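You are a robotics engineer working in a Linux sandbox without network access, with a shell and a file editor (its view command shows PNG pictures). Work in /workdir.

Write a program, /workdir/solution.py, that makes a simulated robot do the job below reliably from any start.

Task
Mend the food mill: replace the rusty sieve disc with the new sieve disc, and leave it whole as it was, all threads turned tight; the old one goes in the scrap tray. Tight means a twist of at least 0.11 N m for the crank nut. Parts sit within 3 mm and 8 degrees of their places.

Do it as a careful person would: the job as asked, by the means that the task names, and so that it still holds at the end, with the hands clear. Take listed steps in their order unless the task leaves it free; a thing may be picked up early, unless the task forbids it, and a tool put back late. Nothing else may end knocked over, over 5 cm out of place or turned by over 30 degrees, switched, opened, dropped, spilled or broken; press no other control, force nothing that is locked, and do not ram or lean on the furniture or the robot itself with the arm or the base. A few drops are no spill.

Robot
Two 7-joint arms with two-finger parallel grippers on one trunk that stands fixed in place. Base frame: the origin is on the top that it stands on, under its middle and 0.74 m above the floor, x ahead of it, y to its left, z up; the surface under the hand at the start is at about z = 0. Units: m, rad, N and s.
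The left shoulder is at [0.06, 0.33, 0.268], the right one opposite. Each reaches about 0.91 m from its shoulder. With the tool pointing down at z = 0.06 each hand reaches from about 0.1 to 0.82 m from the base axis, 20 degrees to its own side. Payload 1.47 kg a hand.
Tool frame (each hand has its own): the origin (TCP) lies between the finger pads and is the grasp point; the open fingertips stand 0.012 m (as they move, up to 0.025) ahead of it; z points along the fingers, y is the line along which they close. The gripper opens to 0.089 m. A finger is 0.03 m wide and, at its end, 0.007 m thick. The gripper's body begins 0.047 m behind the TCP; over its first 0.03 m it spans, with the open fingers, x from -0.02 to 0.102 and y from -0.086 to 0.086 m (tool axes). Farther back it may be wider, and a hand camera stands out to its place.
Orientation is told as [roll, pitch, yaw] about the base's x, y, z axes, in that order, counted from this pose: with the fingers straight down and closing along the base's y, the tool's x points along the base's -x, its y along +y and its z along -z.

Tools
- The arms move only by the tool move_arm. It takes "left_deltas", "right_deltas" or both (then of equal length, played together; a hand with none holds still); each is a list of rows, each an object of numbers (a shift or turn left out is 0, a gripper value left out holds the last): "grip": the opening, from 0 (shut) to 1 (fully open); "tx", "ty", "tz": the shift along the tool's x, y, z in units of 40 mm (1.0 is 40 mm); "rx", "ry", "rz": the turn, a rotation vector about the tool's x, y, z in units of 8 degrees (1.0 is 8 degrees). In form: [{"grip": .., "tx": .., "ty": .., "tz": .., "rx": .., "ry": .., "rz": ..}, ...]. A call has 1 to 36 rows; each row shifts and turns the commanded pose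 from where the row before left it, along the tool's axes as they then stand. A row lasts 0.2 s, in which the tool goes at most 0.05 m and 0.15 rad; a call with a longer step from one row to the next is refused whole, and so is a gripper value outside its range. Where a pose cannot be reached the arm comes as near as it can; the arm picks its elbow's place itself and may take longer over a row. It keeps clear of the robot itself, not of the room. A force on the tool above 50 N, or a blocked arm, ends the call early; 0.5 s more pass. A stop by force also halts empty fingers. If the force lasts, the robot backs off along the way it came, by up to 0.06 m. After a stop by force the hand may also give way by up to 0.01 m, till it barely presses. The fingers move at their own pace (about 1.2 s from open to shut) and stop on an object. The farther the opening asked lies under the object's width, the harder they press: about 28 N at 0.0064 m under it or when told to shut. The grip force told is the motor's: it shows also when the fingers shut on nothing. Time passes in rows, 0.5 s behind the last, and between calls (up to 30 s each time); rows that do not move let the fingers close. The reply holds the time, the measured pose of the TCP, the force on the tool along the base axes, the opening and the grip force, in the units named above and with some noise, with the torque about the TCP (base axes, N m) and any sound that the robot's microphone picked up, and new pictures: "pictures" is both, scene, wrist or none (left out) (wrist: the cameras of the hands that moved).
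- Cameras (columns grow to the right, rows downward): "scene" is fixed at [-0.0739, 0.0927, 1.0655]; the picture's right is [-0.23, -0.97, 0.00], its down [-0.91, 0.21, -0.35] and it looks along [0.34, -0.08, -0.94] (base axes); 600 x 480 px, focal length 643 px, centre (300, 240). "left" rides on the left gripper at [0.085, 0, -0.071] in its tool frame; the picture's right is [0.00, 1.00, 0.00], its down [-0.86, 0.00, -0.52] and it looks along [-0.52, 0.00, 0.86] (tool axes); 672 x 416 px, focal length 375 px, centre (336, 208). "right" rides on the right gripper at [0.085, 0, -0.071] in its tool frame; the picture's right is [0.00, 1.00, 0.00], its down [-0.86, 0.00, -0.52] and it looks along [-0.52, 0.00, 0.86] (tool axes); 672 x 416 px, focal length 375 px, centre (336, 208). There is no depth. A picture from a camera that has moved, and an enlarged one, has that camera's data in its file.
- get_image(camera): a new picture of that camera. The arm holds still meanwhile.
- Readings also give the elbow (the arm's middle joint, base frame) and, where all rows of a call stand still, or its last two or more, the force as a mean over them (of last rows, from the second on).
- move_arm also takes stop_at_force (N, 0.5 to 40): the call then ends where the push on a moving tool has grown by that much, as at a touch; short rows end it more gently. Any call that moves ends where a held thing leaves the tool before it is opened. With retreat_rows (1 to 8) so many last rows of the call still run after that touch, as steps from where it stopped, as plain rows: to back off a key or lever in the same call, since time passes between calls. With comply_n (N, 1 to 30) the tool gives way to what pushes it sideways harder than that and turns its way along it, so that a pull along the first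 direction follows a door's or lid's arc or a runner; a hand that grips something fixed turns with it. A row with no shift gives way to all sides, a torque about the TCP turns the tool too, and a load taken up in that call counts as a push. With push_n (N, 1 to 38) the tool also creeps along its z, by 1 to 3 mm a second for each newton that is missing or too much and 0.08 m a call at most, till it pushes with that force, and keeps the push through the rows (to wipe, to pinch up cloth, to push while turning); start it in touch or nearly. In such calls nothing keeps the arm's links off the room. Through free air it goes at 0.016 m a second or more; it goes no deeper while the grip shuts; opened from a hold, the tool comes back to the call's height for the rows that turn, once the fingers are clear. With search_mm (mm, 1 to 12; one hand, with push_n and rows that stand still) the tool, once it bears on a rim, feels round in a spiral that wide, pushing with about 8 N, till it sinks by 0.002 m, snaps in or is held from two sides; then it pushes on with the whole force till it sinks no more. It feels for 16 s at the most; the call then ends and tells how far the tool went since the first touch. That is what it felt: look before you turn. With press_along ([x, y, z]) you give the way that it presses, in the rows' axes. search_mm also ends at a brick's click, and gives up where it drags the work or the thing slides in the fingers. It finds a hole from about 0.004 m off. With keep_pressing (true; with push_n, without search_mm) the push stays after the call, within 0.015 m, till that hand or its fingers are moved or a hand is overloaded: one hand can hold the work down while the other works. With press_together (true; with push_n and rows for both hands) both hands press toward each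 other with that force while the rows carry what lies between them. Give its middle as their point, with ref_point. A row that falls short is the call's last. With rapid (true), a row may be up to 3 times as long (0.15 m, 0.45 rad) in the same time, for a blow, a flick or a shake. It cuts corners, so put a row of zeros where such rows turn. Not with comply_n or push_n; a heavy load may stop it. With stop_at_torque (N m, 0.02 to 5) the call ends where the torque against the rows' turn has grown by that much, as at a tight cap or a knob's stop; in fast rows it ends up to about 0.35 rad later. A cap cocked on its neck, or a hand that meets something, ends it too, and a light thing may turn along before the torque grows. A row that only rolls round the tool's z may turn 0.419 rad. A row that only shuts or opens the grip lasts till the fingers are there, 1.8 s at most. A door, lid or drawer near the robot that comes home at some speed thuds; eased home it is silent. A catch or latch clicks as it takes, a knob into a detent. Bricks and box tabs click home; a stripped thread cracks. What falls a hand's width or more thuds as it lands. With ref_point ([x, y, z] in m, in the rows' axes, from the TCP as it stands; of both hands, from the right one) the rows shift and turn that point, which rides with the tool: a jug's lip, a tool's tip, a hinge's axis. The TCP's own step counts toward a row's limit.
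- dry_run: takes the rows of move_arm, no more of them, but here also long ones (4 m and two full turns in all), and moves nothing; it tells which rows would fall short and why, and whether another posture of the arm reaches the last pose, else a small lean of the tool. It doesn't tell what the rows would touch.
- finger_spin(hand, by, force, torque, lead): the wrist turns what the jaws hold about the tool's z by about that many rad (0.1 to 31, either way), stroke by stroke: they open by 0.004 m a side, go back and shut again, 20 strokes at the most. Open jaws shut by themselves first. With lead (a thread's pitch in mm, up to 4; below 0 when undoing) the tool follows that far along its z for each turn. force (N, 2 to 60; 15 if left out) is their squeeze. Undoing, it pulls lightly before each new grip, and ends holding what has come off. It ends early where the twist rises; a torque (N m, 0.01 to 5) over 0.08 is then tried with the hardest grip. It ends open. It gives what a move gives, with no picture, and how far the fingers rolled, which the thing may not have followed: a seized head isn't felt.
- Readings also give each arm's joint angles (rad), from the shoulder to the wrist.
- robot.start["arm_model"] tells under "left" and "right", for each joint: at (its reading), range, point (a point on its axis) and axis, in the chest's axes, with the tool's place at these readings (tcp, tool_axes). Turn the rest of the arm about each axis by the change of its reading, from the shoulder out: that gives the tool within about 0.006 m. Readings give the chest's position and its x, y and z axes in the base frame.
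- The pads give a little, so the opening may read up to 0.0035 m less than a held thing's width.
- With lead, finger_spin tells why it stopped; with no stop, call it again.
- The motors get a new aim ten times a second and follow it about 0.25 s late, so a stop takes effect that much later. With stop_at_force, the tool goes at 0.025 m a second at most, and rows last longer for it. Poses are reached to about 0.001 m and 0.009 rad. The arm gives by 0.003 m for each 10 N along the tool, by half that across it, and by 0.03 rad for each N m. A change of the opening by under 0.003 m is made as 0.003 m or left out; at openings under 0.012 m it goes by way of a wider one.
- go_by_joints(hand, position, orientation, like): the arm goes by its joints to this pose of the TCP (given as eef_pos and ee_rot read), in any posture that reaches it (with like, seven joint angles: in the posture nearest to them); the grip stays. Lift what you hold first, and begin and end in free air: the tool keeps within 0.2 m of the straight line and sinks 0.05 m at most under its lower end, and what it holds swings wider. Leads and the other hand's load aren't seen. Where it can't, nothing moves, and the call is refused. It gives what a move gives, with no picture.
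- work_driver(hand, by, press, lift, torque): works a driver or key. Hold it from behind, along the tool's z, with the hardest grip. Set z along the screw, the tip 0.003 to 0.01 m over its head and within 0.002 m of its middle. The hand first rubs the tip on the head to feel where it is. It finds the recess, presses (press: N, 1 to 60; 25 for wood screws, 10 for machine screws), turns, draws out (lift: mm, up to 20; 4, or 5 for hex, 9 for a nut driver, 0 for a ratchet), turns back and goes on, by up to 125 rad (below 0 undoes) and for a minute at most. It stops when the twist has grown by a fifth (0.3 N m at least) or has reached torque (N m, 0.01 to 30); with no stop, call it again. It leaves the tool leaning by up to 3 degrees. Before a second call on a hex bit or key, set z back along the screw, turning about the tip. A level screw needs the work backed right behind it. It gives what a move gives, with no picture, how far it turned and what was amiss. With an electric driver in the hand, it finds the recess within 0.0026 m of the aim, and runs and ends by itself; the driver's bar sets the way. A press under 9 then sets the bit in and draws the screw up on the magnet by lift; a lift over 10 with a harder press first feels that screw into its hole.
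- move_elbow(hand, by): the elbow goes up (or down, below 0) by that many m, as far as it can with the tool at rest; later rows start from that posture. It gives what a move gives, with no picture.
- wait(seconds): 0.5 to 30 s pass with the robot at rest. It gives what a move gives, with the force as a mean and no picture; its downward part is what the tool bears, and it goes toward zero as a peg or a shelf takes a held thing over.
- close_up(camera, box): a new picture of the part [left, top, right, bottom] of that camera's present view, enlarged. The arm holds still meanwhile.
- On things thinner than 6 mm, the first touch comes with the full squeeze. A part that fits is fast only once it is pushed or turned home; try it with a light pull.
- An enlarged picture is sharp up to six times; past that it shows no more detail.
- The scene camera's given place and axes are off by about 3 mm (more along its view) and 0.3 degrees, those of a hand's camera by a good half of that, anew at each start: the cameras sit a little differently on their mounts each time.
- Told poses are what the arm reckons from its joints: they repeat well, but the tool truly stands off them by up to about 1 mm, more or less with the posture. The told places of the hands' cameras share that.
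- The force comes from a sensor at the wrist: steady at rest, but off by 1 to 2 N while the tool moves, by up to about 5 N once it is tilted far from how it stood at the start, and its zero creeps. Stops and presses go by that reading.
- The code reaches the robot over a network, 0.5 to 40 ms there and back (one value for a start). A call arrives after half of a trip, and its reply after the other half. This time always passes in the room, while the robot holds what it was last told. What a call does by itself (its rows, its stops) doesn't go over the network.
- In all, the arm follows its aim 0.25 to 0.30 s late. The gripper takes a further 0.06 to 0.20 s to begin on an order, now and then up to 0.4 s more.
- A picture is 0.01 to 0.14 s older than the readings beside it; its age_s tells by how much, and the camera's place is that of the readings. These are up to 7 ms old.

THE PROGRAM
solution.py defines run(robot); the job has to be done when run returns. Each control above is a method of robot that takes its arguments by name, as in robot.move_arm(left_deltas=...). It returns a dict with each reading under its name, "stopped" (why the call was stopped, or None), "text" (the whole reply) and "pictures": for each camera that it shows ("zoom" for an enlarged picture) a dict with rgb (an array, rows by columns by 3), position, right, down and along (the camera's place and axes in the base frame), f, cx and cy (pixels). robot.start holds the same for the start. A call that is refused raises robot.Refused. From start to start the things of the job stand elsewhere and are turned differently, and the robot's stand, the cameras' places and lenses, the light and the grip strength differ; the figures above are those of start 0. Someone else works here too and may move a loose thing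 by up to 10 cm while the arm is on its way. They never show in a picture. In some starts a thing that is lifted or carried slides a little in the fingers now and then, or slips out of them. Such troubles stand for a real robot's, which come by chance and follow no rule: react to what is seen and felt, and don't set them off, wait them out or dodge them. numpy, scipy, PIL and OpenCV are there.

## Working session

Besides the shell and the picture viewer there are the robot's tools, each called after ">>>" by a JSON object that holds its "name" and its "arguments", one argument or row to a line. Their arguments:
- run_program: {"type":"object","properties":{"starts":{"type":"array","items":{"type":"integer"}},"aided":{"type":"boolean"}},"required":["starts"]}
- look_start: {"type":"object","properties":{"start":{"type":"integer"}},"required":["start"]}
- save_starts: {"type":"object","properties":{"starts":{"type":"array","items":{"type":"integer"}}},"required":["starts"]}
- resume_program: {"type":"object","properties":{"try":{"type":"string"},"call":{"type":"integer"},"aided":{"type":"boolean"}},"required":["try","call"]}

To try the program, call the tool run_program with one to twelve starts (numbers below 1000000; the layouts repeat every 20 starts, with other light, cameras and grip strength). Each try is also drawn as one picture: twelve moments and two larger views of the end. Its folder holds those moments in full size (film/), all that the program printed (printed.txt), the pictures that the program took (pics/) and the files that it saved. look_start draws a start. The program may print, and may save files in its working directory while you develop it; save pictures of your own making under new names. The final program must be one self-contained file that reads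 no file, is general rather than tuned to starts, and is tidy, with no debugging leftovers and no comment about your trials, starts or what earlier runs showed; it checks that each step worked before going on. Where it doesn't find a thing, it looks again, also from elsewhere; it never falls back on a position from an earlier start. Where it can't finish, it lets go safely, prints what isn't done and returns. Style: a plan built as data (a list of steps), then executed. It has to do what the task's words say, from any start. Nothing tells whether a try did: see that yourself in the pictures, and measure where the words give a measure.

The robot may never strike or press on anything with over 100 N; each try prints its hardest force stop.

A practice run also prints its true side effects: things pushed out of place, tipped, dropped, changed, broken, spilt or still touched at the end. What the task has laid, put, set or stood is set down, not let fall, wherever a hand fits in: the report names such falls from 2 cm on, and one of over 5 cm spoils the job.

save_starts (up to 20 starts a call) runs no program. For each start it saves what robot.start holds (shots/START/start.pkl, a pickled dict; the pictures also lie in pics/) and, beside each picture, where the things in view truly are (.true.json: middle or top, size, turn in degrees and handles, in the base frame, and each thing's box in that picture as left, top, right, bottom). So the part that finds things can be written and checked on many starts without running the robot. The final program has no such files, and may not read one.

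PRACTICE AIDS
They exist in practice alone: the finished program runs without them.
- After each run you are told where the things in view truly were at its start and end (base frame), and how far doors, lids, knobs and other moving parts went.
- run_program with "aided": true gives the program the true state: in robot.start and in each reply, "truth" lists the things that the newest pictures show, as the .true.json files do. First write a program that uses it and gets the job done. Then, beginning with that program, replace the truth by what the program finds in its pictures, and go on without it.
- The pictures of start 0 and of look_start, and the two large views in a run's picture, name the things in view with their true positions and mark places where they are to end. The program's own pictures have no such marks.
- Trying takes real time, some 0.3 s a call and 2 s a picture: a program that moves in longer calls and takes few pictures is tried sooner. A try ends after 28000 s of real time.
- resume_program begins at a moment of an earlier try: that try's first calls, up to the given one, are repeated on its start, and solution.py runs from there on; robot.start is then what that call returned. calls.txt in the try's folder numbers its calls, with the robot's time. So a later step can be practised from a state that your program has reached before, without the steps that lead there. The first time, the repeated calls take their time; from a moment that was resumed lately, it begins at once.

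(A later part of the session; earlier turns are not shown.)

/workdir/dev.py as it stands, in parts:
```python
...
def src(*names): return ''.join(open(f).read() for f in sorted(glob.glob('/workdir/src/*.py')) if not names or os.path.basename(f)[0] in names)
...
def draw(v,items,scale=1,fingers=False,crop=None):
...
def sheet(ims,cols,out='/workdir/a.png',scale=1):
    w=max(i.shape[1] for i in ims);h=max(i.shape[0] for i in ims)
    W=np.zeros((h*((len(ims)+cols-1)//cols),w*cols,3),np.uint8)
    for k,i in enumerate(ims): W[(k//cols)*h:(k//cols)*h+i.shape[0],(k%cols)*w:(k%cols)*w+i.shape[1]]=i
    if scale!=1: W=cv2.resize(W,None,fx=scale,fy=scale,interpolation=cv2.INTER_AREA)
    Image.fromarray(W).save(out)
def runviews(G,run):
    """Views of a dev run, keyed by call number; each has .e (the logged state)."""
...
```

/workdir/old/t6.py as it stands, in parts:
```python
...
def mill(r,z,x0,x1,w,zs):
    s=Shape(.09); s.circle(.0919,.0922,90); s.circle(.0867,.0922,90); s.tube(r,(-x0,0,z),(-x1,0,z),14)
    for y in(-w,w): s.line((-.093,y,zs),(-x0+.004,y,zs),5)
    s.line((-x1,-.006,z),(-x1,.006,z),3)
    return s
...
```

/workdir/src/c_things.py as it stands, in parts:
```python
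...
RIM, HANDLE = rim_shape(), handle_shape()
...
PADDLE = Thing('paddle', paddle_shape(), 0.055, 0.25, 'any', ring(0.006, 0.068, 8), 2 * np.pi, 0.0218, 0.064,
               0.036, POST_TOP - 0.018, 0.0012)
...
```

```bash
cd /workdir; ls runs | tail -8; for s in 3 0; do echo "#### $s"; grep -v "standing scrap\|standing new" runs/016_start$s/printed.txt | cut -c1-200 | head -110; done
```

```text
015_start17
015_start8
016_start0
016_start1
016_start3
016_start4
016_start5
016_start8
#### 3
  [0 0s] ===== find the mill, the tray and the new disc
  [10 19s] rim 0.8609 [ 0.2219 -0.0893  0.    ]
  [10 19s] handle 0.8967 -109.5086
  [10 19s] ===== note how the mill is built
  [12 24s] rim 0.8817 [ 0.2216 -0.0897  0.0038]
  [12 24s] handle 0.8023 -110.5194
  [12 24s]    truth food mill bowl err mm [ 0.1 -0.4  0. ] yaw -110.5 -110.0 tilt 0.0 0 at [0.247, -0.044, 0.059]
  [14 27s] rim 0.8577 [ 0.2209 -0.0891  0.0036]
  [14 27s] handle 0 None
  [14 27s]    truth food mill bowl err mm [-0.6  0.2  0. ] yaw -110.5 -110.0 tilt 0.0 0 at [0.247, -0.044, 0.059]
  [16 31s] rim 0.8914 [ 0.2213 -0.0882  0.0033]
  [16 31s] handle 0.8875 -109.2098
  [16 31s]    truth food mill bowl err mm [-0.2  1.1  0. ] yaw -109.2 -110.0 tilt 0.0 0 at [0.247, -0.044, 0.059]
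  [18 35s] rim 0.9555 [ 0.222  -0.0887  0.0037]
  [18 35s] handle 0 None
  [18 35s]    truth food mill bowl err mm [0.5 0.6 0. ] yaw -109.2 -110.0 tilt 0.0 0 at [0.247, -0.044, 0.059]
  [18 35s] mount right [ 0.2 -2.   3. ] [-0.0161  0.1095 -0.    ] [0.88, 0.86, 0.89, 0.95]
  [18 35s] handle 0.8789 -110.0433
  [18 35s] crank 0.5849 [ 0.2213 -0.0891  0.094 ] -110.3579
  [18 35s] paddle [0.66, 0.24, 0.23, 0.28]
  [18 35s] ===== undo the crank nut and lay it aside
  [20 38s] rim 0.9406 [ 0.2214 -0.0886  0.    ]
  [20 38s] handle 0.1142 -110.7933
  [20 38s]    truth food mill bowl err mm [-0.   0.7  0. ] yaw -110.0 -110.0 tilt 0.0 0 at [0.247, -0.044, 0.059]
  [24 44s] near crank nut 0.7716 [221.2 -88.8 108.7] -110.0433 [0. 0. 0.]
  [24 44s]    truth crank nut err mm [-0.8  0.2  0.2] yaw -110.0 -110.0 tilt 0.0 0 at [0.222, -0.089, 0.117]
  [28 52s] undo 0.0 True [ 0.2211 -0.0887  0.1369] 0.137 [-2.3, -0.9, 0.5] 0.028 -2.396
  [31 61s] undo 3.59 True [ 0.2209 -0.0894  0.1376] 0.1376 [-1.7, -3.3, 1.3] 0.03 -2.236
  [34 71s] undo 8.544 True [ 0.2225 -0.0876  0.139 ] 0.139 [-0.2, -0.1, -0.1] 0.028 -2.215
  [37 80s] undo 13.519 True [ 0.2201 -0.0893  0.1402] 0.1403 [-0.8, -0.1, 0.1] 0.0295 -2.222
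  [40 90s] undo 18.484 True [ 0.222  -0.0887  0.1407] 0.1408 [-0.8, -0.5, -0.2] 0.03 -2.222
  [43 100s] undo 23.463 True [ 0.222  -0.0887  0.1418] 0.1419 [-2.1, -1.9, -0.9] 0.028 -2.22
  [46 109s] undo 28.424 True [ 0.2212 -0.0887  0.143 ] 0.143 [-1.0, -1.1, 0.0] 0.0295 -2.21
  [49 120s] undo 33.389 False [ 0.2218 -0.0879  0.1499] 0.1439 [-0.4, 0.1, -0.3] 0.03 -2.21
  [50 121s] spot [ 0.4  -0.22  0.  ] 0.2719
  [54 132s] held crank nut 0.7886 [  0.4   0.2 -27.5] [-0. -1.  0.] | 0.787 [ -0.1   0.2 -27. ] [-0.0237 -0.7266  0.    ]
  [54 132s]    truth crank nut err mm [-1.4  0.7 -0.4] yaw 114.4 74.0 tilt 1.1 0 at [0.401, -0.22, 0.089]
  [54 132s] ground 48 48
  [56 137s] contact -0.0002
  [59 140s] near crank nut 0.68 [ 400.  -220.8    0. ] 114.3673 [0. 0. 0.]
  [59 140s]    truth crank nut err mm [-1.   0.2 -0.5] yaw 114.4 74.0 tilt 0.0 0 at [0.401, -0.221, 0.009]
  [59 140s] ===== lift the crank off and lay it aside
  [62 147s] rim 0.8538 [ 0.2202 -0.0885  0.    ]
  [62 147s] handle 0 None
  [62 147s]    truth food mill bowl err mm [-0.5 -0.6  0. ] yaw -110.0 -111.0 tilt 0.0 0 at [0.247, -0.043, 0.059]
  [62 147s] near crank 0.7792 [220.7 -87.5  97.9] -107.8153 [ 0.1 13.2  0. ]
  [62 147s]    truth crank err mm [-1.   0.4  1. ] yaw -107.8 -108.0 tilt 13.2 14 at [0.211, -0.121, 0.106]
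  [66 152s] near crank 0.8215 [220.8 -88.3  96.9] -107.9047 [ 0.3 13.7  0. ]
  [66 152s]    truth crank err mm [-1.  -0.4 -0.3] yaw -107.9 -108.0 tilt 13.7 14 at [0.211, -0.121, 0.106]
  [69 158s] spot [0.11 0.14 0.  ] 0.3357
  [72 163s] held crank 0.7654 [ -0.4  -0.7 -28.4] [ 0.2449  0.6051 -0.    ] | 0.7814 [  0.   -0.6 -28.9] [ 0.2362  0.6382 -0.    ]
  [72 163s]    truth crank err mm [-0.4 -0.3 -0. ] yaw -145.0 -145.0 tilt 0.4 1 at [0.084, 0.123, 0.097]
  [72 163s] ground 43 43
  [74 168s] contact 0.0002
  [77 171s] near crank 0.8127 [109.3 140.    0. ] -145.3562 [ 0.  0. -0.]
  [77 171s]    truth crank err mm [-0.8  0.  -0.2] yaw -145.4 -145.0 tilt 0.0 0 at [0.084, 0.122, 0.017]
  [77 171s] ===== lift the paddle out and lay it aside
  [80 176s] rim 0.9031 [ 0.2205 -0.0883  0.    ]
  [80 176s] handle 0.8218 -110.5268
  [80 176s]    truth food mill bowl err mm [-0.1 -0.5  0. ] yaw -110.5 -111.0 tilt 0.0 0 at [0.247, -0.043, 0.059]
  [84 182s] near paddle 0.6437 [220.  -87.9  36. ] -108.0345 [ 0.  0. -0.]
  [84 182s]    truth paddle err mm [-0.8 -0.5  0. ] yaw -108.0 -108.0 tilt 0.0 0 at [0.218, -0.096, 0.07]
  [86 189s] spot [ 0.46 -0.39  0.  ] 0.4349
  [89 194s] held paddle 0.4285 [ -0.2   0.1 -63.4] [ 0.4916  0.447  -0.    ] | 0.4477 [ -0.8   0.  -65.1] [3.  1.9 0. ]
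  [89 194s]    truth paddle err mm [-0.2 -0.7  1.1] yaw -153.5 -146.0 tilt 0.5 1 at [0.453, -0.394, 0.113]
  [89 194s] ground 43 33
lift the paddle out and lay it aside: something lies on the chosen place
  [90 198s] ===== lift the paddle out and lay it aside
  [90 198s] spot [ 0.42 -0.11  0.  ] 0.5076
  [93 203s] held paddle 0.2852 [  1.4   0.1 -63.5] [-1.1 -0.4  0. ] | 0.3201 [ -1.9  -0.1 -71.4] [8.8 5.  0. ]
lift the paddle out and lay it aside: the paddle is not to be seen in the fingers
  [94 206s] ===== lift the paddle out and lay it aside
  [94 206s] spot [ 0.42 -0.11  0.  ] 0.5076
  [96 208s] held paddle 0.3485 [ -1.2   0.2 -63.5] [ 0.7133  0.5903 -0.    ] | 0.2576 [ -9.3   0.1 -66.6] [10.1  5.8  0. ]
  [96 208s]    truth paddle err mm [-2.  -0.9  0. ] yaw 138.6 145.0 tilt 0.5 1 at [0.414, -0.105, 0.114]
  [96 208s] ground 43 33
lift the paddle out and lay it aside: something lies on the chosen place
  [97 212s] ===== lift the paddle out and lay it aside
  [97 212s] spot [0.38 0.03 0.  ] 0.5361
  [100 219s] held paddle 0.3269 [ -0.8  -0.  -63.5] [0.5192 0.2218 0.    ] | 0.317 [  3.    0.1 -66.3] [ 0.4012  0.2163 -0.    ]
lift the paddle out and lay it aside: the paddle is not to be seen in the fingers
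  [101 223s] ===== lift the paddle out and lay it aside
  [101 223s] spot [0.38 0.03 0.  ] 0.5361
  [103 225s] held paddle 0.3422 [ -0.9  -0.1 -63.5] [0.401  0.1447 0.    ] | 0.336 [  3.    0.1 -66.5] [ 0.4187  0.1914 -0.    ]
  [103 225s]    truth paddle err mm [0.2 0.7 1.1] yaw -37.4 -32.0 tilt 0.5 1 at [0.387, 0.024, 0.113]
  [103 225s] ground 43 34
lift the paddle out and lay it aside: something lies on the chosen place
  [103 225s] ===== let go safely
  [103 225s] spot [ 0.23 -0.54  0.  ] 0.5498
  [107 234s] held paddle 0.1082 [ -1.7  -0.1 -63.5] [1.1 0.4 0. ] | 0.3872 [  3.1  -0.2 -71.8] [ 0.2956 -0.0945 -0.    ]
  [107 234s]    truth paddle err mm [-1.8 -1.9 -2.9] yaw -61.5 -58.0 tilt 0.2 0 at [0.235, -0.549, 0.108]
  [107 234s] ground 40 33
  [109 239s] contact -0.0023
  [112 242s] near paddle 0.7211 [ 231.8 -537.1   -0. ] -58.3372 [ 0.  0. -0.]
  [112 242s]    truth paddle err mm [-0.4  0.2 -0. ] yaw -58.3 -58.0 tilt 0.0 0 at [0.237, -0.545, 0.034]
Not done: lift the paddle out and lay it aside; put the rusty disc in the scrap tray; put the new disc in; put the paddle back; put the crank back; start the crank nut on its thread; turn the crank nu
  [114 246s] end
#### 0
  [0 0s] ===== find the mill, the tray and the new disc
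  [10 18s] rim 0.9335 [ 0.2188 -0.0404  0.    ]
  [10 18s] handle 0.9213 -142.1673
  [10 18s] ===== note how the mill is built
  [12 24s] rim 0.9011 [ 0.2191 -0.0387 -0.0017]
  [12 24s] handle -0.074 -144.1475
  [12 24s]    truth food mill bowl err mm [-0.2  1.2 -0. ] yaw -142.2 -142.0 tilt 0.0 0 at [0.265, -0.015, 0.059]
  [14 27s] rim 0.8347 [ 0.2195 -0.0391 -0.0012]
  [14 27s] handle 0.8753 -142.079
  [14 27s]    truth food mill bowl err mm [ 0.1  0.8 -0. ] yaw -142.1 -142.0 tilt 0.0 0 at [0.265, -0.015, 0.059]
  [16 31s] rim 0.8864 [ 0.2192 -0.0395 -0.0017]
  [16 31s] handle 0 None
  [16 31s]    truth food mill bowl err mm [-0.1  0.4 -0. ] yaw -142.1 -142.0 tilt 0.0 0 at [0.265, -0.015, 0.059]
  [18 35s] rim 0.8792 [ 0.2187 -0.0389 -0.0019]
  [18 35s] handle 0.1478 -143.4787
  [18 35s]    truth food mill bowl err mm [-0.6  1.  -0. ] yaw -142.1 -142.0 tilt 0.0 0 at [0.265, -0.015, 0.059]
  [18 35s] mount right [-0.5  0.2 -1.4] [-0.1127  0.0146 -0.    ] [0.9, 0.83, 0.89, 0.88]
  [18 35s] handle 0.7751 -141.9311
  [18 35s] crank 0.5984 [ 0.2186 -0.0392  0.094 ] -141.8926
  [18 35s] paddle [0.68, 0.29, 0.26, 0.29]
  [18 35s] ===== undo the crank nut and lay it aside
  [20 38s] rim 0.9267 [ 0.2192 -0.0391  0.    ]
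  [20 38s] handle 0.8688 -141.9216
  [20 38s]    truth food mill bowl err mm [-0.1  0.8 -0. ] yaw -141.9 -142.0 tilt 0.0 0 at [0.265, -0.015, 0.059]
  [24 44s] near crank nut 0.779 [218.7 -39.3 108.7] -141.9216 [0. 0. 0.]
  [24 44s]    truth crank nut err mm [-0.3  0.7  0.2] yaw -141.9 -142.0 tilt 0.0 0 at [0.219, -0.04, 0.117]
  [29 53s] undo 0.0 True [ 0.2181 -0.0397  0.1375] 0.1375 [0.5, 0.1, 0.3] 0.03 -2.515
  [32 63s] undo 3.973 True [ 0.2189 -0.0392  0.1372] 0.1368 [0.5, -0.1, -7.6] 0.0281 -2.449
  [35 74s] undo 9.159 True [ 0.2194 -0.0396  0.1406] 0.1406 [-0.6, -1.6, 0.1] 0.0296 -2.442
  [38 84s] undo 14.352 True [ 0.2192 -0.038   0.1396] 0.1396 [-0.1, -0.4, 0.0] 0.0292 -2.447
  [41 93s] undo 19.549 True [ 0.219  -0.0407  0.1409] 0.141 [-1.7, -2.9, 0.8] 0.0289 -2.447
  [44 103s] undo 24.744 True [ 0.2191 -0.0385  0.1426] 0.1426 [-1.3, -2.6, 0.3] 0.03 -2.435
  [47 114s] undo 29.918 True [ 0.2193 -0.0391  0.1425] 0.1418 [0.0, -0.4, -7.2] 0.0281 -2.436
  [50 125s] undo 35.106 False [ 0.2202 -0.0382  0.1519] 0.1458 [0.1, 0.0, -0.1] 0.03 -2.414
  [51 127s] spot [0.11 0.15 0.  ] 0.2907
undo the crank nut and lay it aside: the right hand fell short of [0.11  0.15  0.107]
  [54 136s] ===== undo the crank nut and lay it aside
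  [54 136s] spot [0.11 0.15 0.  ] 0.2907
undo the crank nut and lay it aside: the right hand fell short of [0.11  0.15  0.107]
  [56 139s] ===== undo the crank nut and lay it aside
  [56 139s] spot [0.11 0.15 0.  ] 0.2907
undo the crank nut and lay it aside: the right hand fell short of [0.11  0.15  0.107]
  [58 142s] ===== undo the crank nut and lay it aside
  [58 142s] spot [0.11 0.15 0.  ] 0.2907
undo the crank nut and lay it aside: the right hand fell short of [0.11  0.15  0.107]
  [60 145s] ===== undo the crank nut and lay it aside
  [60 145s] spot [0.11 0.15 0.  ] 0.2907
undo the crank nut and lay it aside: the right hand fell short of [0.11  0.15  0.107]
  [61 146s] ===== let go safely
  [61 146s] spot [0.11 0.15 0.  ] 0.2907
let go safely: the right hand fell short of [0.11  0.15  0.107]
  [63 149s] ===== let go safely
  [63 149s] spot [0.11 0.15 0.  ] 0.2907
let go safely: the right hand fell short of [0.11  0.15  0.107]
  [65 152s] ===== let go safely
  [65 152s] spot [0.11 0.15 0.  ] 0.2907
let go safely: the right hand fell short of [0.11  0.15  0.107]
Not done: undo the crank nut and lay it aside; lift the crank off and lay it aside; lift the paddle out and lay it aside; put the rusty disc in the scrap tray; put the new disc in; put the paddle back
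  [66 153s] end
```

```bash
cd /workdir && for s in 8 4 5; do echo "#### $s"; grep -v "standing scrap\|standing new\|\] rim\|\] handle\|truth food" runs/016_start$s/printed.txt | cut -c1-180 | awk '/put the rusty disc in the scrap tray:/{exit} {print}' | head -75; done
```

```text
#### 8
  [0 0s] ===== find the mill, the tray and the new disc
  [11 25s] ===== note how the mill is built
  [19 41s] mount right [-1.9  1.  -2.7] [-0.0846  0.1948  0.    ] [0.8, 0.85, 0.94, 0.94]
  [19 41s] crank 0.6111 [ 0.3833 -0.1967  0.094 ] -75.1975
  [19 41s] paddle [0.68, 0.27, 0.24, 0.29]
  [19 41s] ===== undo the crank nut and lay it aside
  [25 49s] near crank nut 0.6837 [ 383.5 -197.   108.7] -74.9996 [0. 0. 0.]
  [25 49s]    truth crank nut err mm [-0.5  0.   0.2] yaw -75.0 -75.0 tilt 0.0 0 at [0.384, -0.197, 0.117]
  [30 60s] undo 0.0 True [ 0.3834 -0.1973  0.1373] 0.1374 [-0.5, -0.8, 0.0] 0.0275 -2.588
  [33 70s] undo 4.155 True [ 0.383  -0.1962  0.1377] 0.1376 [-0.7, -1.8, -0.9] 0.0279 -2.557
  [36 79s] undo 9.448 True [ 0.3831 -0.1964  0.139 ] 0.139 [-0.1, -0.2, -0.2] 0.0292 -2.527
  [39 90s] undo 14.737 True [ 0.3821 -0.1974  0.1402] 0.1403 [-2.6, -1.5, -0.6] 0.03 -2.532
  [42 99s] undo 20.006 True [ 0.3835 -0.1963  0.141 ] 0.141 [-0.8, -1.6, -0.9] 0.0275 -2.538
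  [45 109s] undo 25.287 True [ 0.3823 -0.1962  0.142 ] 0.1421 [-1.6, -1.3, -0.9] 0.0292 -2.531
  [48 119s] undo 30.571 True [ 0.3837 -0.1964  0.1438] 0.1438 [0.9, 0.3, -0.9] 0.03 -2.538
  [51 130s] undo 35.843 False [ 0.3832 -0.1962  0.1503] 0.1446 [0.1, 0.4, -0.1] 0.0292 -2.525
  [52 132s] spot [ 0.38 -0.42  0.  ] 0.2714
  [55 139s] held crank nut 0.1131 [  0.    0.  -27.5] [ 0.0047 -0.363   0.    ] | 0.6695 [ -1.   -0.3 -28.5] [ 0.0275 -0.8935  0.    ]
  [55 139s]    truth crank nut err mm [-0.3  1.6 -0.8] yaw -164.7 2.0 tilt 0.5 0 at [0.381, -0.421, 0.088]
  [55 139s] ground 48 48
  [57 144s] contact -0.0007
  [60 147s] near crank nut 0.6775 [ 380.8 -419.8    0. ] -164.6777 [0. 0. 0.]
  [60 147s]    truth crank nut err mm [-0.2  1.2 -0.5] yaw -164.7 2.0 tilt 0.0 0 at [0.381, -0.421, 0.009]
  [60 147s] ===== lift the crank off and lay it aside
  [63 153s] near crank 0.7762 [ 382.1 -194.6   97.2] -68.7684 [ 0.7 13.7  0. ]
  [63 153s]    truth crank err mm [-1.4  1.9  0.1] yaw -68.8 -69.0 tilt 13.7 14 at [0.396, -0.229, 0.106]
  [67 159s] near crank 0.8282 [ 382.1 -195.3   97. ] -68.8248 [-0.4 14.4  0. ]
  [67 159s]    truth crank err mm [-1.2  1.2 -0.6] yaw -68.8 -69.0 tilt 14.4 14 at [0.396, -0.229, 0.106]
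  [69 164s] spot [ 0.18 -0.08  0.  ] 0.3548
  [72 168s] held crank 0.8034 [ -0.4   0.3 -28.5] [-1.2  1.3 -0. ] | 0.805 [ -0.3   0.3 -28.6] [-1.2  1.3  0. ]
  [72 168s]    truth crank err mm [-0.9  0.5 -0.2] yaw -107.8 -107.0 tilt 0.4 0 at [0.172, -0.11, 0.097]
  [72 168s] ground 45 45
  [74 173s] contact -0.0
  [77 176s] near crank 0.8282 [178.4 -80.1   0. ] -107.894 [ 0.  0. -0.]
  [77 176s]    truth crank err mm [-1.3  0.7 -0.2] yaw -107.9 -108.0 tilt 0.0 0 at [0.17, -0.111, 0.017]
  [77 176s] ===== lift the paddle out and lay it aside
  [84 188s] near paddle 0.6358 [ 382.4 -195.1   36. ] -69.2267 [0. 0. 0.]
  [84 188s]    truth paddle err mm [0.6 0.5 0. ] yaw -69.2 -69.0 tilt 0.0 0 at [0.385, -0.204, 0.07]
  [86 194s] spot [ 0.26 -0.6   0.  ] 0.4689
  [89 200s] held paddle 0.319 [ -0.4   0.  -63.6] [ 0.0209 -0.2464  0.    ] | 0.3331 [  0.8   0.1 -71.3] [ 5.3  3.2 -0. ]
  [89 200s]    truth paddle err mm [1.  2.7 0.1] yaw -63.5 -53.0 tilt 0.1 0 at [0.264, -0.61, 0.114]
  [89 200s] ground 39 33
  [91 205s] contact 0.0009
  [94 208s] near paddle 0.7306 [ 259.7 -600.5    0. ] -54.1749 [0. 0. 0.]
  [94 208s]    truth paddle err mm [1.  2.2 0. ] yaw -54.2 -54.0 tilt 0.0 0 at [0.264, -0.61, 0.034]
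  [94 208s] ===== put the rusty disc in the scrap tray
  [104 230s] mount left [-0.7957  0.7723 -0.5483] [ 0.0649  0.1883 -0.    ] [0.91, 0.95, 0.95, 0.87]
  [110 241s] near rusty sieve disc 0.5548 [ 383.6 -195.9   32. ] -73.2121 [0. 0. 0.]
  [110 241s]    truth rusty sieve disc err mm [0.6 1.1 0. ] yaw -73.2 -74.0 tilt 0.0 0 at [0.383, -0.197, 0.042]
  [115 252s] held rusty sieve disc 0.686 [ -0.1   0.6 -39.8] [-0.1664 -0.8377  0.    ] | 0.6874 [ -0.1   0.6 -39.8] [-0.1538 -0.8235 -0.    ]
  [115 252s]    truth rusty sieve disc err mm [0.6 1.4 0.3] yaw -62.1 -62.0 tilt 0.2 0 at [0.311, 0.144, 0.14]
  [125 270s] held rusty sieve disc 0.7427 [  1.   -0.  -39.6] [-0.2337 -0.7133  0.    ] | 0.7303 [  1.7   0.2 -39.9] [-0.1615 -0.414   0.    ]
  [125 270s]    truth rusty sieve disc err mm [ 0.3  0.1 -0.2] yaw 68.7 68.0 tilt 0.2 0 at [0.281, 0.112, 0.141]
  [135 288s] held rusty sieve disc 0.7637 [  1.2  -0.3 -39.8] [-0.3263 -0.7694  0.    ] | 0.7611 [  1.2  -0.3 -39.8] [-0.3436 -0.7887  0.    ]
  [135 288s]    truth rusty sieve disc err mm [-0.3  0.3  0.5] yaw 68.6 68.0 tilt 0.3 0 at [0.28, 0.112, 0.14]
  [145 307s] held rusty sieve disc 0.7466 [  0.9  -0.1 -39.8] [-0.1902 -0.8757 -0.    ] | 0.7457 [  0.9  -0.1 -39.9] [-0.1962 -0.8845  0.    ]
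  [145 307s]    truth rusty sieve disc err mm [ 0.3 -0.   0.1] yaw 68.7 69.0 tilt 0.5 0 at [0.28, 0.112, 0.14]
  [155 325s] held rusty sieve disc 0.7384 [  1.3  -0.2 -39.8] [-0.3332 -0.9698  0.    ] | 0.7406 [  1.3  -0.2 -39.7] [-0.3241 -0.9505  0.    ]
  [155 325s]    truth rusty sieve disc err mm [-0.1 -0.3  0.2] yaw 68.7 69.0 tilt 0.3 0 at [0.281, 0.113, 0.14]
#### 4
  [0 0s] ===== find the mill, the tray and the new disc
  [10 18s] ===== note how the mill is built
  [18 34s] mount right [ 0.3  0.8 -4. ] [ 0.0358 -0.04   -0.    ] [0.88, 0.81, 0.87, 0.95]
note how the mill is built: the views of the mill do not agree
  [18 34s] ===== note how the mill is built
  [27 55s] mount right [ 0.3  0.7 -4. ] [-0.039 -0.033  0.   ] [0.87, 0.81, 0.86, 0.95]
note how the mill is built: the views of the mill do not agree
  [27 55s] ===== note how the mill is built
  [36 76s] mount right [-0.1  1.2 -3.9] [0.0793 0.0594 0.    ] [0.87, 0.81, 0.86, 0.95]
note how the mill is built: the views of the mill do not agree
  [36 76s] ===== note how the mill is built
  [45 96s] mount right [ 0.1  1.3 -3.9] [0.1085 0.0004 0.    ] [0.88, 0.82, 0.86, 0.96]
  [45 96s] crank 0.6217 [ 0.3051 -0.0315  0.094 ] -94.8569
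  [45 96s] paddle [0.7, 0.25, 0.22, 0.26]
  [45 96s] ===== undo the crank nut and lay it aside
  [50 103s] near crank nut 0.6316 [304.5 -31.1 108.7] -94.6346 [0. 0. 0.]
  [50 103s]    truth crank nut err mm [ 0.5 -0.1  0.2] yaw -94.6 -95.0 tilt 0.0 0 at [0.304, -0.031, 0.117]
  [54 112s] undo 0.0 True [ 0.3054 -0.0315  0.1368] 0.1368 [-0.1, -0.3, -0.1] 0.028 -2.686
  [57 122s] undo 4.364 True [ 0.3045 -0.0315  0.1383] 0.1384 [-1.1, -1.3, 0.3] 0.028 -2.677
  [60 132s] undo 9.788 True [ 0.305  -0.0314  0.1392] 0.1394 [-0.4, -1.4, -0.3] 0.028 -2.676
  [63 142s] undo 15.215 True [ 0.3051 -0.0312  0.1403] 0.1404 [-1.3, -2.1, 0.1] 0.028 -2.67
  [66 153s] undo 20.637 True [ 0.3047 -0.0312  0.1414] 0.1414 [-0.2, -2.9, 0.1] 0.028 -2.681
  [69 163s] undo 26.054 True [ 0.3053 -0.0309  0.1423] 0.1423 [0.6, -2.3, -2.0] 0.028 -2.684
  [72 174s] undo 31.497 False [ 0.3052 -0.0308  0.1495] 0.1443 [0.0, 0.0, -0.2] 0.0276 -2.665
  [73 175s] spot [0.15 0.13 0.  ] 0.2714
  [76 180s] held crank nut 0.7273 [  0.6  -0.2 -27.6] [ 0.0248 -0.0761  0.    ] | 0.7272 [  1.1  -0.2 -28. ] [ 0.0249 -0.4211  0.    ]
  [76 180s]    truth crank nut err mm [ 0.9 -0.4  1. ] yaw 27.4 -85.0 tilt 0.4 0 at [0.151, 0.13, 0.087]
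  [76 180s] ground 48 48
  [78 185s] contact 0.0007
  [81 188s] near crank nut 0.7703 [150.1 130.9   0. ] 27.3636 [0. 0. 0.]
  [81 188s]    truth crank nut err mm [ 1.1 -0.1 -0.5] yaw 27.4 -85.0 tilt 0.0 0 at [0.149, 0.131, 0.009]
  [81 188s] ===== lift the crank off and lay it aside
  [84 194s] near crank 0.7731 [306.4 -30.2  97.3] -88.1105 [ 0.3 13.7  0. ]
  [84 194s]    truth crank err mm [1.5 0.1 0.2] yaw -88.1 -88.0 tilt 13.7 14 at [0.306, -0.065, 0.106]
  [88 200s] near crank 0.8101 [306.3 -30.6  96.7] -88.3381 [ 0.3 14.   0. ]
  [88 200s]    truth crank err mm [ 1.3 -0.4 -0.7] yaw -88.3 -88.0 tilt 14.0 14 at [0.306, -0.065, 0.106]
  [90 205s] spot [ 0.47 -0.38  0.  ] 0.4065
  [93 210s] held crank 0.7292 [ -1.3   0.9 -29.2] [ 0.057   0.8087 -0.    ] | 0.5849 [ 10.8   0.1 -39.6] [ 0.1 -7.7 -0. ]
  [93 210s]    truth crank err mm [ 0.8  0.6 -0.4] yaw -139.9 -139.0 tilt 0.6 1 at [0.446, -0.401, 0.097]
  [93 210s] ground 44 44
  [95 215s] contact 0.0001
  [98 218s] near crank 0.8459 [ 471.  -379.8    0. ] -139.0131 [0. 0. 0.]
  [98 218s]    truth crank err mm [ 1.  -0.5 -0.2] yaw -139.0 -139.0 tilt 0.0 0 at [0.446, -0.4, 0.017]
  [98 218s] ===== lift the paddle out and lay it aside
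  [105 230s] near paddle 0.6786 [305.7 -30.4  36. ] -88.6181 [0. 0. 0.]
  [105 230s]    truth paddle err mm [ 2.  -0.4  0. ] yaw -88.6 -88.0 tilt 0.0 0 at [0.304, -0.039, 0.07]
  [108 238s] spot [ 0.31 -0.44  0.  ] 0.5035
  [111 244s] held paddle 0.5915 [ -1.8   0.2 -65.1] [-0.3569  0.5987  0.    ] | 0.6199 [ -1.5   0.2 -65.4] [-0.3491  0.4435 -0.    ]
  [111 244s]    truth paddle err mm [ 1. -0.  0.] yaw -167.0 -167.0 tilt 0.4 0 at [0.301, -0.442, 0.114]
  [111 244s] ground 43 37
  [113 249s] contact 0.0003
  [116 252s] near paddle 0.7256 [ 310.  -440.3    0. ] -166.7844 [0. 0. 0.]
  [116 252s]    truth paddle err mm [ 0.2 -0.4 -0. ] yaw -166.8 -167.0 tilt 0.0 0 at [0.301, -0.442, 0.034]
  [116 252s] ===== put the rusty disc in the scrap tray
  [126 274s] mount left [-0.1622  0.7557  0.3204] [-0.1138  0.0548 -0.    ] [0.88, 0.94, 0.93, 0.84]
  [132 284s] near rusty sieve disc 0.5676 [305.8 -31.5  32. ] -92.804 [0. 0. 0.]
  [132 284s]    truth rusty sieve disc err mm [ 0.8 -0.5  0. ] yaw -92.8 -93.0 tilt 0.0 0 at [0.305, -0.031, 0.042]
  [137 295s] held rusty sieve disc 0.7235 [  0.    0.8 -40. ] [ 0.302  -0.3545  0.    ] | 0.7348 [ -0.    0.8 -39.9] [ 0.3192 -0.1718 -0.    ]
  [137 295s]    truth rusty sieve disc err mm [ 0.5  0.7 -0.9] yaw -50.4 -42.0 tilt 0.5 0 at [0.293, 0.291, 0.141]
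  [151 322s] held rusty sieve disc 0.634 [ -0.3   1.2 -40.3] [ 0.7287  0.5245 -0.    ] | 0.7135 [ -1.3   1.4 -40.1] [0.4733 0.0327 0.    ]
  [151 322s]    truth rusty sieve disc err mm [1.5 0.2 0.3] yaw -113.2 -105.0 tilt 0.5 1 at [0.318, 0.289, 0.14]
  [165 348s] held rusty sieve disc 0.7236 [ -1.5   1.4 -40. ] [ 0.2967 -0.132  -0.    ] | 0.7245 [ -1.5   1.4 -40. ] [ 0.2993 -0.1118  0.    ]
  [165 348s]    truth rusty sieve disc err mm [ 1.9 -0.  -0.1] yaw -114.0 -106.0 tilt 0.1 0 at [0.317, 0.285, 0.14]
  [179 375s] held rusty sieve disc 0.7201 [ -1.2   1.4 -40.2] [ 0.2151 -0.0158 -0.    ] | 0.7195 [ -1.2   1.4 -40.3] [ 0.1928 -0.0706  0.    ]
  [179 375s]    truth rusty sieve disc err mm [1.8 0.4 0.4] yaw -113.5 -105.0 tilt 0.2 0 at [0.317, 0.285, 0.14]
  [193 402s] held rusty sieve disc 0.7191 [ -1.2   1.5 -40.2] [ 0.2259 -0.0527 -0.    ] | 0.7196 [ -1.2   1.6 -40.2] [ 0.2217 -0.053  -0.    ]
  [193 402s]    truth rusty sieve disc err mm [ 1.6  0.  -0.2] yaw -113.7 -106.0 tilt 0.3 0 at [0.317, 0.285, 0.141]
#### 5
  [0 0s] ===== find the mill, the tray and the new disc
  [10 18s] ===== note how the mill is built
  [18 34s] mount right [-0.2 -0.9  1.4] [ 0.0972  0.1323 -0.    ] [0.81, 0.87, 0.93, 0.96]
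  [18 34s] crank 0.6243 [ 0.398  -0.0655  0.094 ] -60.4532
  [18 34s] paddle [0.65, 0.27, 0.23, 0.27]
  [18 34s] ===== undo the crank nut and lay it aside
  [23 42s] near crank nut 0.6359 [397.5 -65.3 108.7] -60.2083 [0. 0. 0.]
  [23 42s]    truth crank nut err mm [-0.5  0.7  0.2] yaw -60.2 -60.0 tilt 0.0 0 at [0.398, -0.066, 0.117]
  [27 50s] undo 0.0 True [ 0.3986 -0.0654  0.1375] 0.1375 [0.1, 0.3, -0.2] 0.0279 -2.756
  [30 60s] undo 4.366 True [ 0.3976 -0.066   0.1385] 0.1385 [-0.7, -0.9, -0.4] 0.0279 -2.759
  [33 70s] undo 9.875 True [ 0.3977 -0.0656  0.1396] 0.1396 [0.0, -1.8, -0.2] 0.0279 -2.754
  [36 81s] undo 15.383 True [ 0.3984 -0.0655  0.141 ] 0.1406 [-0.1, -0.4, -0.4] 0.0279 -2.751
  [39 91s] undo 20.882 True [ 0.3977 -0.0655  0.1411] 0.1411 [-2.0, -2.5, 0.4] 0.0279 -2.751
  [42 101s] undo 26.384 True [ 0.3977 -0.0644  0.1432] 0.1432 [-1.6, -2.0, 0.7] 0.0275 -2.749
  [45 112s] undo 31.872 False [ 0.3983 -0.0652  0.1493] 0.1436 [0.2, -0.2, -0.3] 0.0279 -2.758
  [46 114s] spot [ 0.34 -0.28  0.  ] 0.271
  [49 118s] held crank nut 0.0263 [ -0.2  -0.  -27.5] [-0.0008  0.0154  0.    ] | 0.6941 [ -2.2  -0.1 -27.7] [ 0.008  -0.4089  0.    ]
  [49 118s]    truth crank nut err mm [ 0.7 -0.  -0.6] yaw -35.9 -105.0 tilt 0.6 0 at [0.337, -0.279, 0.089]
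  [49 118s] ground 48 48
  [51 123s] contact -0.0001
  [54 126s] near crank nut 0.6726 [ 340.1 -279.9    0. ] -35.712 [ 0.  0. -0.]
  [54 126s]    truth crank nut err mm [ 0.1  0.1 -0.5] yaw -35.7 -105.0 tilt 0.0 0 at [0.34, -0.28, 0.009]
  [54 126s] ===== lift the crank off and lay it aside
  [57 131s] near crank 0.7546 [395.7 -64.2  96.3] -54.856 [ 1.2 12.9 -0. ]
  [57 131s]    truth crank err mm [-0.6  0.3 -0.3] yaw -54.9 -55.0 tilt 12.9 14 at [0.416, -0.093, 0.106]
  [61 137s] near crank 0.8169 [395.3 -64.3  96.8] -54.6571 [ 0.3 13.9  0. ]
  [61 137s]    truth crank err mm [-0.6  0.3 -0.5] yaw -54.7 -55.0 tilt 13.9 14 at [0.416, -0.093, 0.106]
  [63 142s] spot [ 0.48 -0.3   0.  ] 0.2963
  [66 146s] held crank 0.7084 [ -1.2  -0.6 -28.3] [-1.1  0.9 -0. ] | 0.5691 [  7.1   0.1 -35.2] [-1.1 -4.  -0. ]
  [66 146s]    truth crank err mm [ 0.3  0.6 -0.8] yaw -70.1 -71.0 tilt 0.1 1 at [0.49, -0.331, 0.098]
  [66 146s] ground 44 44
  [68 151s] contact -0.0004
  [71 154s] near crank 0.7946 [ 480.5 -299.9    0. ] -71.645 [ 0.  0. -0.]
  [71 154s]    truth crank err mm [ 0.4 -0.  -0.2] yaw -71.6 -72.0 tilt 0.0 0 at [0.49, -0.33, 0.017]
  [71 154s] ===== lift the paddle out and lay it aside
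  [78 166s] near paddle 0.6527 [394.9 -64.   36. ] -55.2874 [ 0.  0. -0.]
  [78 166s]    truth paddle err mm [-0.1  0.6 -0. ] yaw -55.3 -56.0 tilt 0.0 0 at [0.4, -0.072, 0.07]
  [81 174s] spot [ 0.18 -0.01  0.  ] 0.2723
  [84 178s] held paddle 0.592 [  0.4  -0.2 -64.9] [ 0.0468  0.3527 -0.    ] | 0.5075 [  0.4  -0.2 -67.9] [-1.2  3.9 -0. ]
  [84 178s]    truth paddle err mm [ 0.7  0.5 -0.2] yaw -106.3 -107.0 tilt 0.3 0 at [0.176, -0.02, 0.114]
  [84 178s] ground 45 37
  [86 183s] contact 0.0007
  [89 186s] near paddle 0.7136 [180.  -10.7   0. ] -107.0471 [ 0.  0. -0.]
  [89 186s]    truth paddle err mm [ 0.4 -0.3  0. ] yaw -107.0 -107.0 tilt 0.0 0 at [0.177, -0.019, 0.034]
  [89 186s] ===== put the rusty disc in the scrap tray
  [99 212s] mount left [-2.4 -0.4  2.4] [ 0.0777  0.0499 -0.    ] [0.89, 0.94, 0.95, 0.86]
  [105 222s] near rusty sieve disc 0.4921 [394.6 -64.5  32. ] -59.3369 [0. 0. 0.]
  [105 222s]    truth rusty sieve disc err mm [-0.4  0.5  0. ] yaw -59.3 -59.0 tilt 0.0 0 at [0.395, -0.065, 0.042]
  [110 234s] held rusty sieve disc 0.6029 [  0.2  -0.4 -40.5] [ 0.0934  0.3187 -0.    ] | 0.7071 [ -0.8  -0.5 -40.4] [-0.3229 -0.197   0.    ]
  [110 234s]    truth rusty sieve disc err mm [-1.5  1.4  0.2] yaw -21.6 -22.0 tilt 0.4 0 at [0.291, 0.295, 0.14]
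  [124 258s] held rusty sieve disc 0.4939 [  0.1   0.1 -40.1] [-0.1154 -0.5013 -0.    ] | 0.6706 [  1.1   0.3 -40.4] [ 0.2684 -0.317   0.    ]
  [124 258s]    truth rusty sieve disc err mm [-0.1  0.3 -0.7] yaw 125.2 125.0 tilt 0.7 0 at [0.298, 0.244, 0.141]
  [138 283s] held rusty sieve disc 0.6858 [  1.3   0.6 -40.6] [ 0.3445 -0.4475  0.    ] | 0.6885 [  1.3   0.6 -40.6] [ 0.3171 -0.4816  0.    ]
  [138 283s]    truth rusty sieve disc err mm [-0.6  0.1  0. ] yaw 125.2 125.0 tilt 0.2 1 at [0.299, 0.242, 0.14]
  [152 309s] held rusty sieve disc 0.6827 [  1.3   0.6 -40.5] [ 0.2098 -0.5514  0.    ] | 0.6834 [  1.3   0.6 -40.5] [ 0.2218 -0.5579  0.    ]
  [152 309s]    truth rusty sieve disc err mm [-0.5  0.7 -0.7] yaw 125.7 125.0 tilt 0.1 1 at [0.299, 0.245, 0.141]
  [166 334s] held rusty sieve disc 0.6766 [  1.7   0.8 -40.5] [-0.0252 -0.917   0.    ] | 0.6781 [  1.6   0.8 -40.5] [-0.0559 -0.94    0.    ]
  [166 334s]    truth rusty sieve disc err mm [-0.8  0.2 -0.4] yaw 119.7 119.0 tilt 0.4 1 at [0.297, 0.246, 0.14]
```

```bash
cd /workdir && cat > t4.py <<'E'
from dev import *
exec(src('a','b','c','d','e')); G=globals()
A=runviews(G,'016_start3'); B=runviews(G,'016_start1'); C=runviews(G,'016_start0')
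ims=[]
for n in (84,89,93,107):
    v=A(n); p=v.hand_pose@v.hold if v.part else v.mill@v.fitted[PADDLE]
    ims.append(draw(v,[(PADDLE.shape,p)],1,True))
for n in (39,45): v=B(n); ims.append(draw(v,[(HANDLE,v.mill)],1,True))
sheet(ims,2)
E
python3 t4.py
```

```text
(no output)
```

View /workdir/a.png

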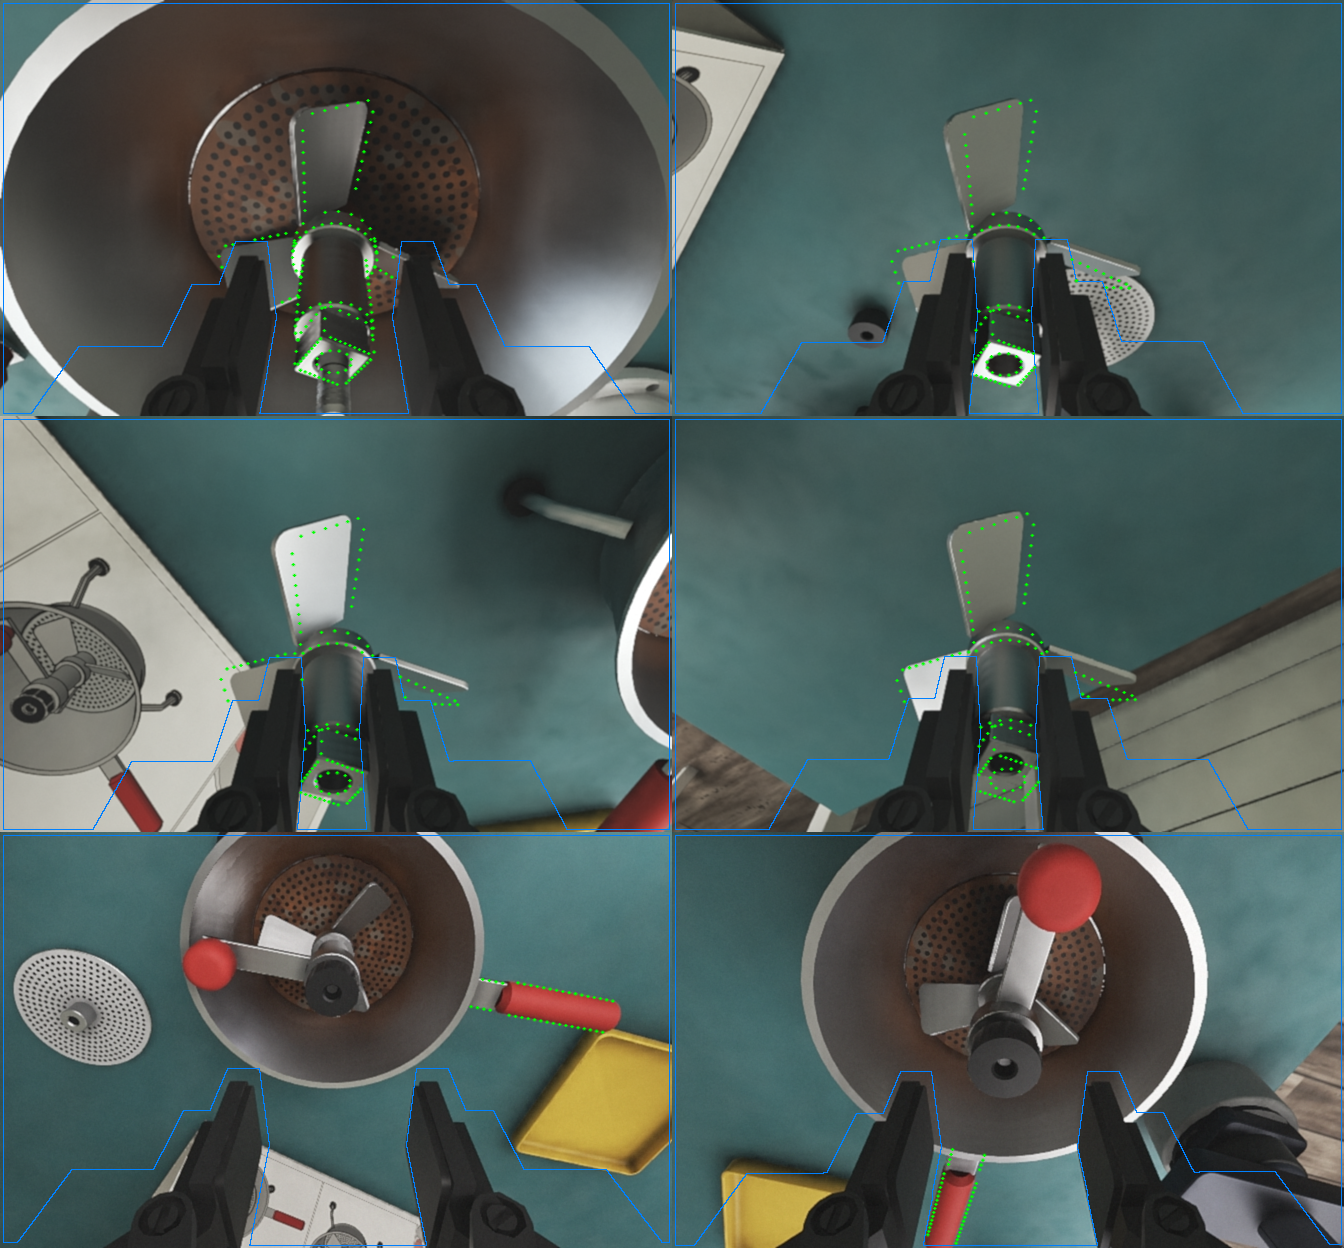

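```bash
cd /workdir && ls runs/016_start0/film; sed -n 20,52p runs/016_start0/calls.txt | tr '\n' ';'
```

```text
00_0s.png
01_13s.png
02_24s.png
03_38s.png
04_49s.png
05_63s.png
06_69s.png
07_89s.png
08_108s.png
09_127s.png
10_142s.png
11_153s.png
20 37.8 s get_image;21 39.5 s move_arm;22 42.9 s move_arm;23 43.6 s move_arm;24 43.6 s get_image;25 45.0 s move_arm;26 46.4 s move_arm;27 49.1 s move_arm;28 51.9 s move_arm;29 53.0 s move_arm;30 58.3 s move_arm;31 61.6 s move_arm;32 63.4 s move_arm;33 69.5 s move_arm;34 72.8 s move_arm;35 73.9 s move_arm;36 79.0 s move_arm;37 82.4 s move_arm;38 83.5 s move_arm;39 88.6 s move_arm;40 92.0 s move_arm;41 93.1 s move_arm;42 98.1 s move_arm;43 101.5 s move_arm;44 102.9 s move_arm;45 108.2 s move_arm;46 111.5 s move_arm;47 113.5 s move_arm;48 119.8 s move_arm;49 123.1 s move_arm;50 125.2 s move_arm;51 126.8 s move_arm;52 132.6 s move_arm;
```

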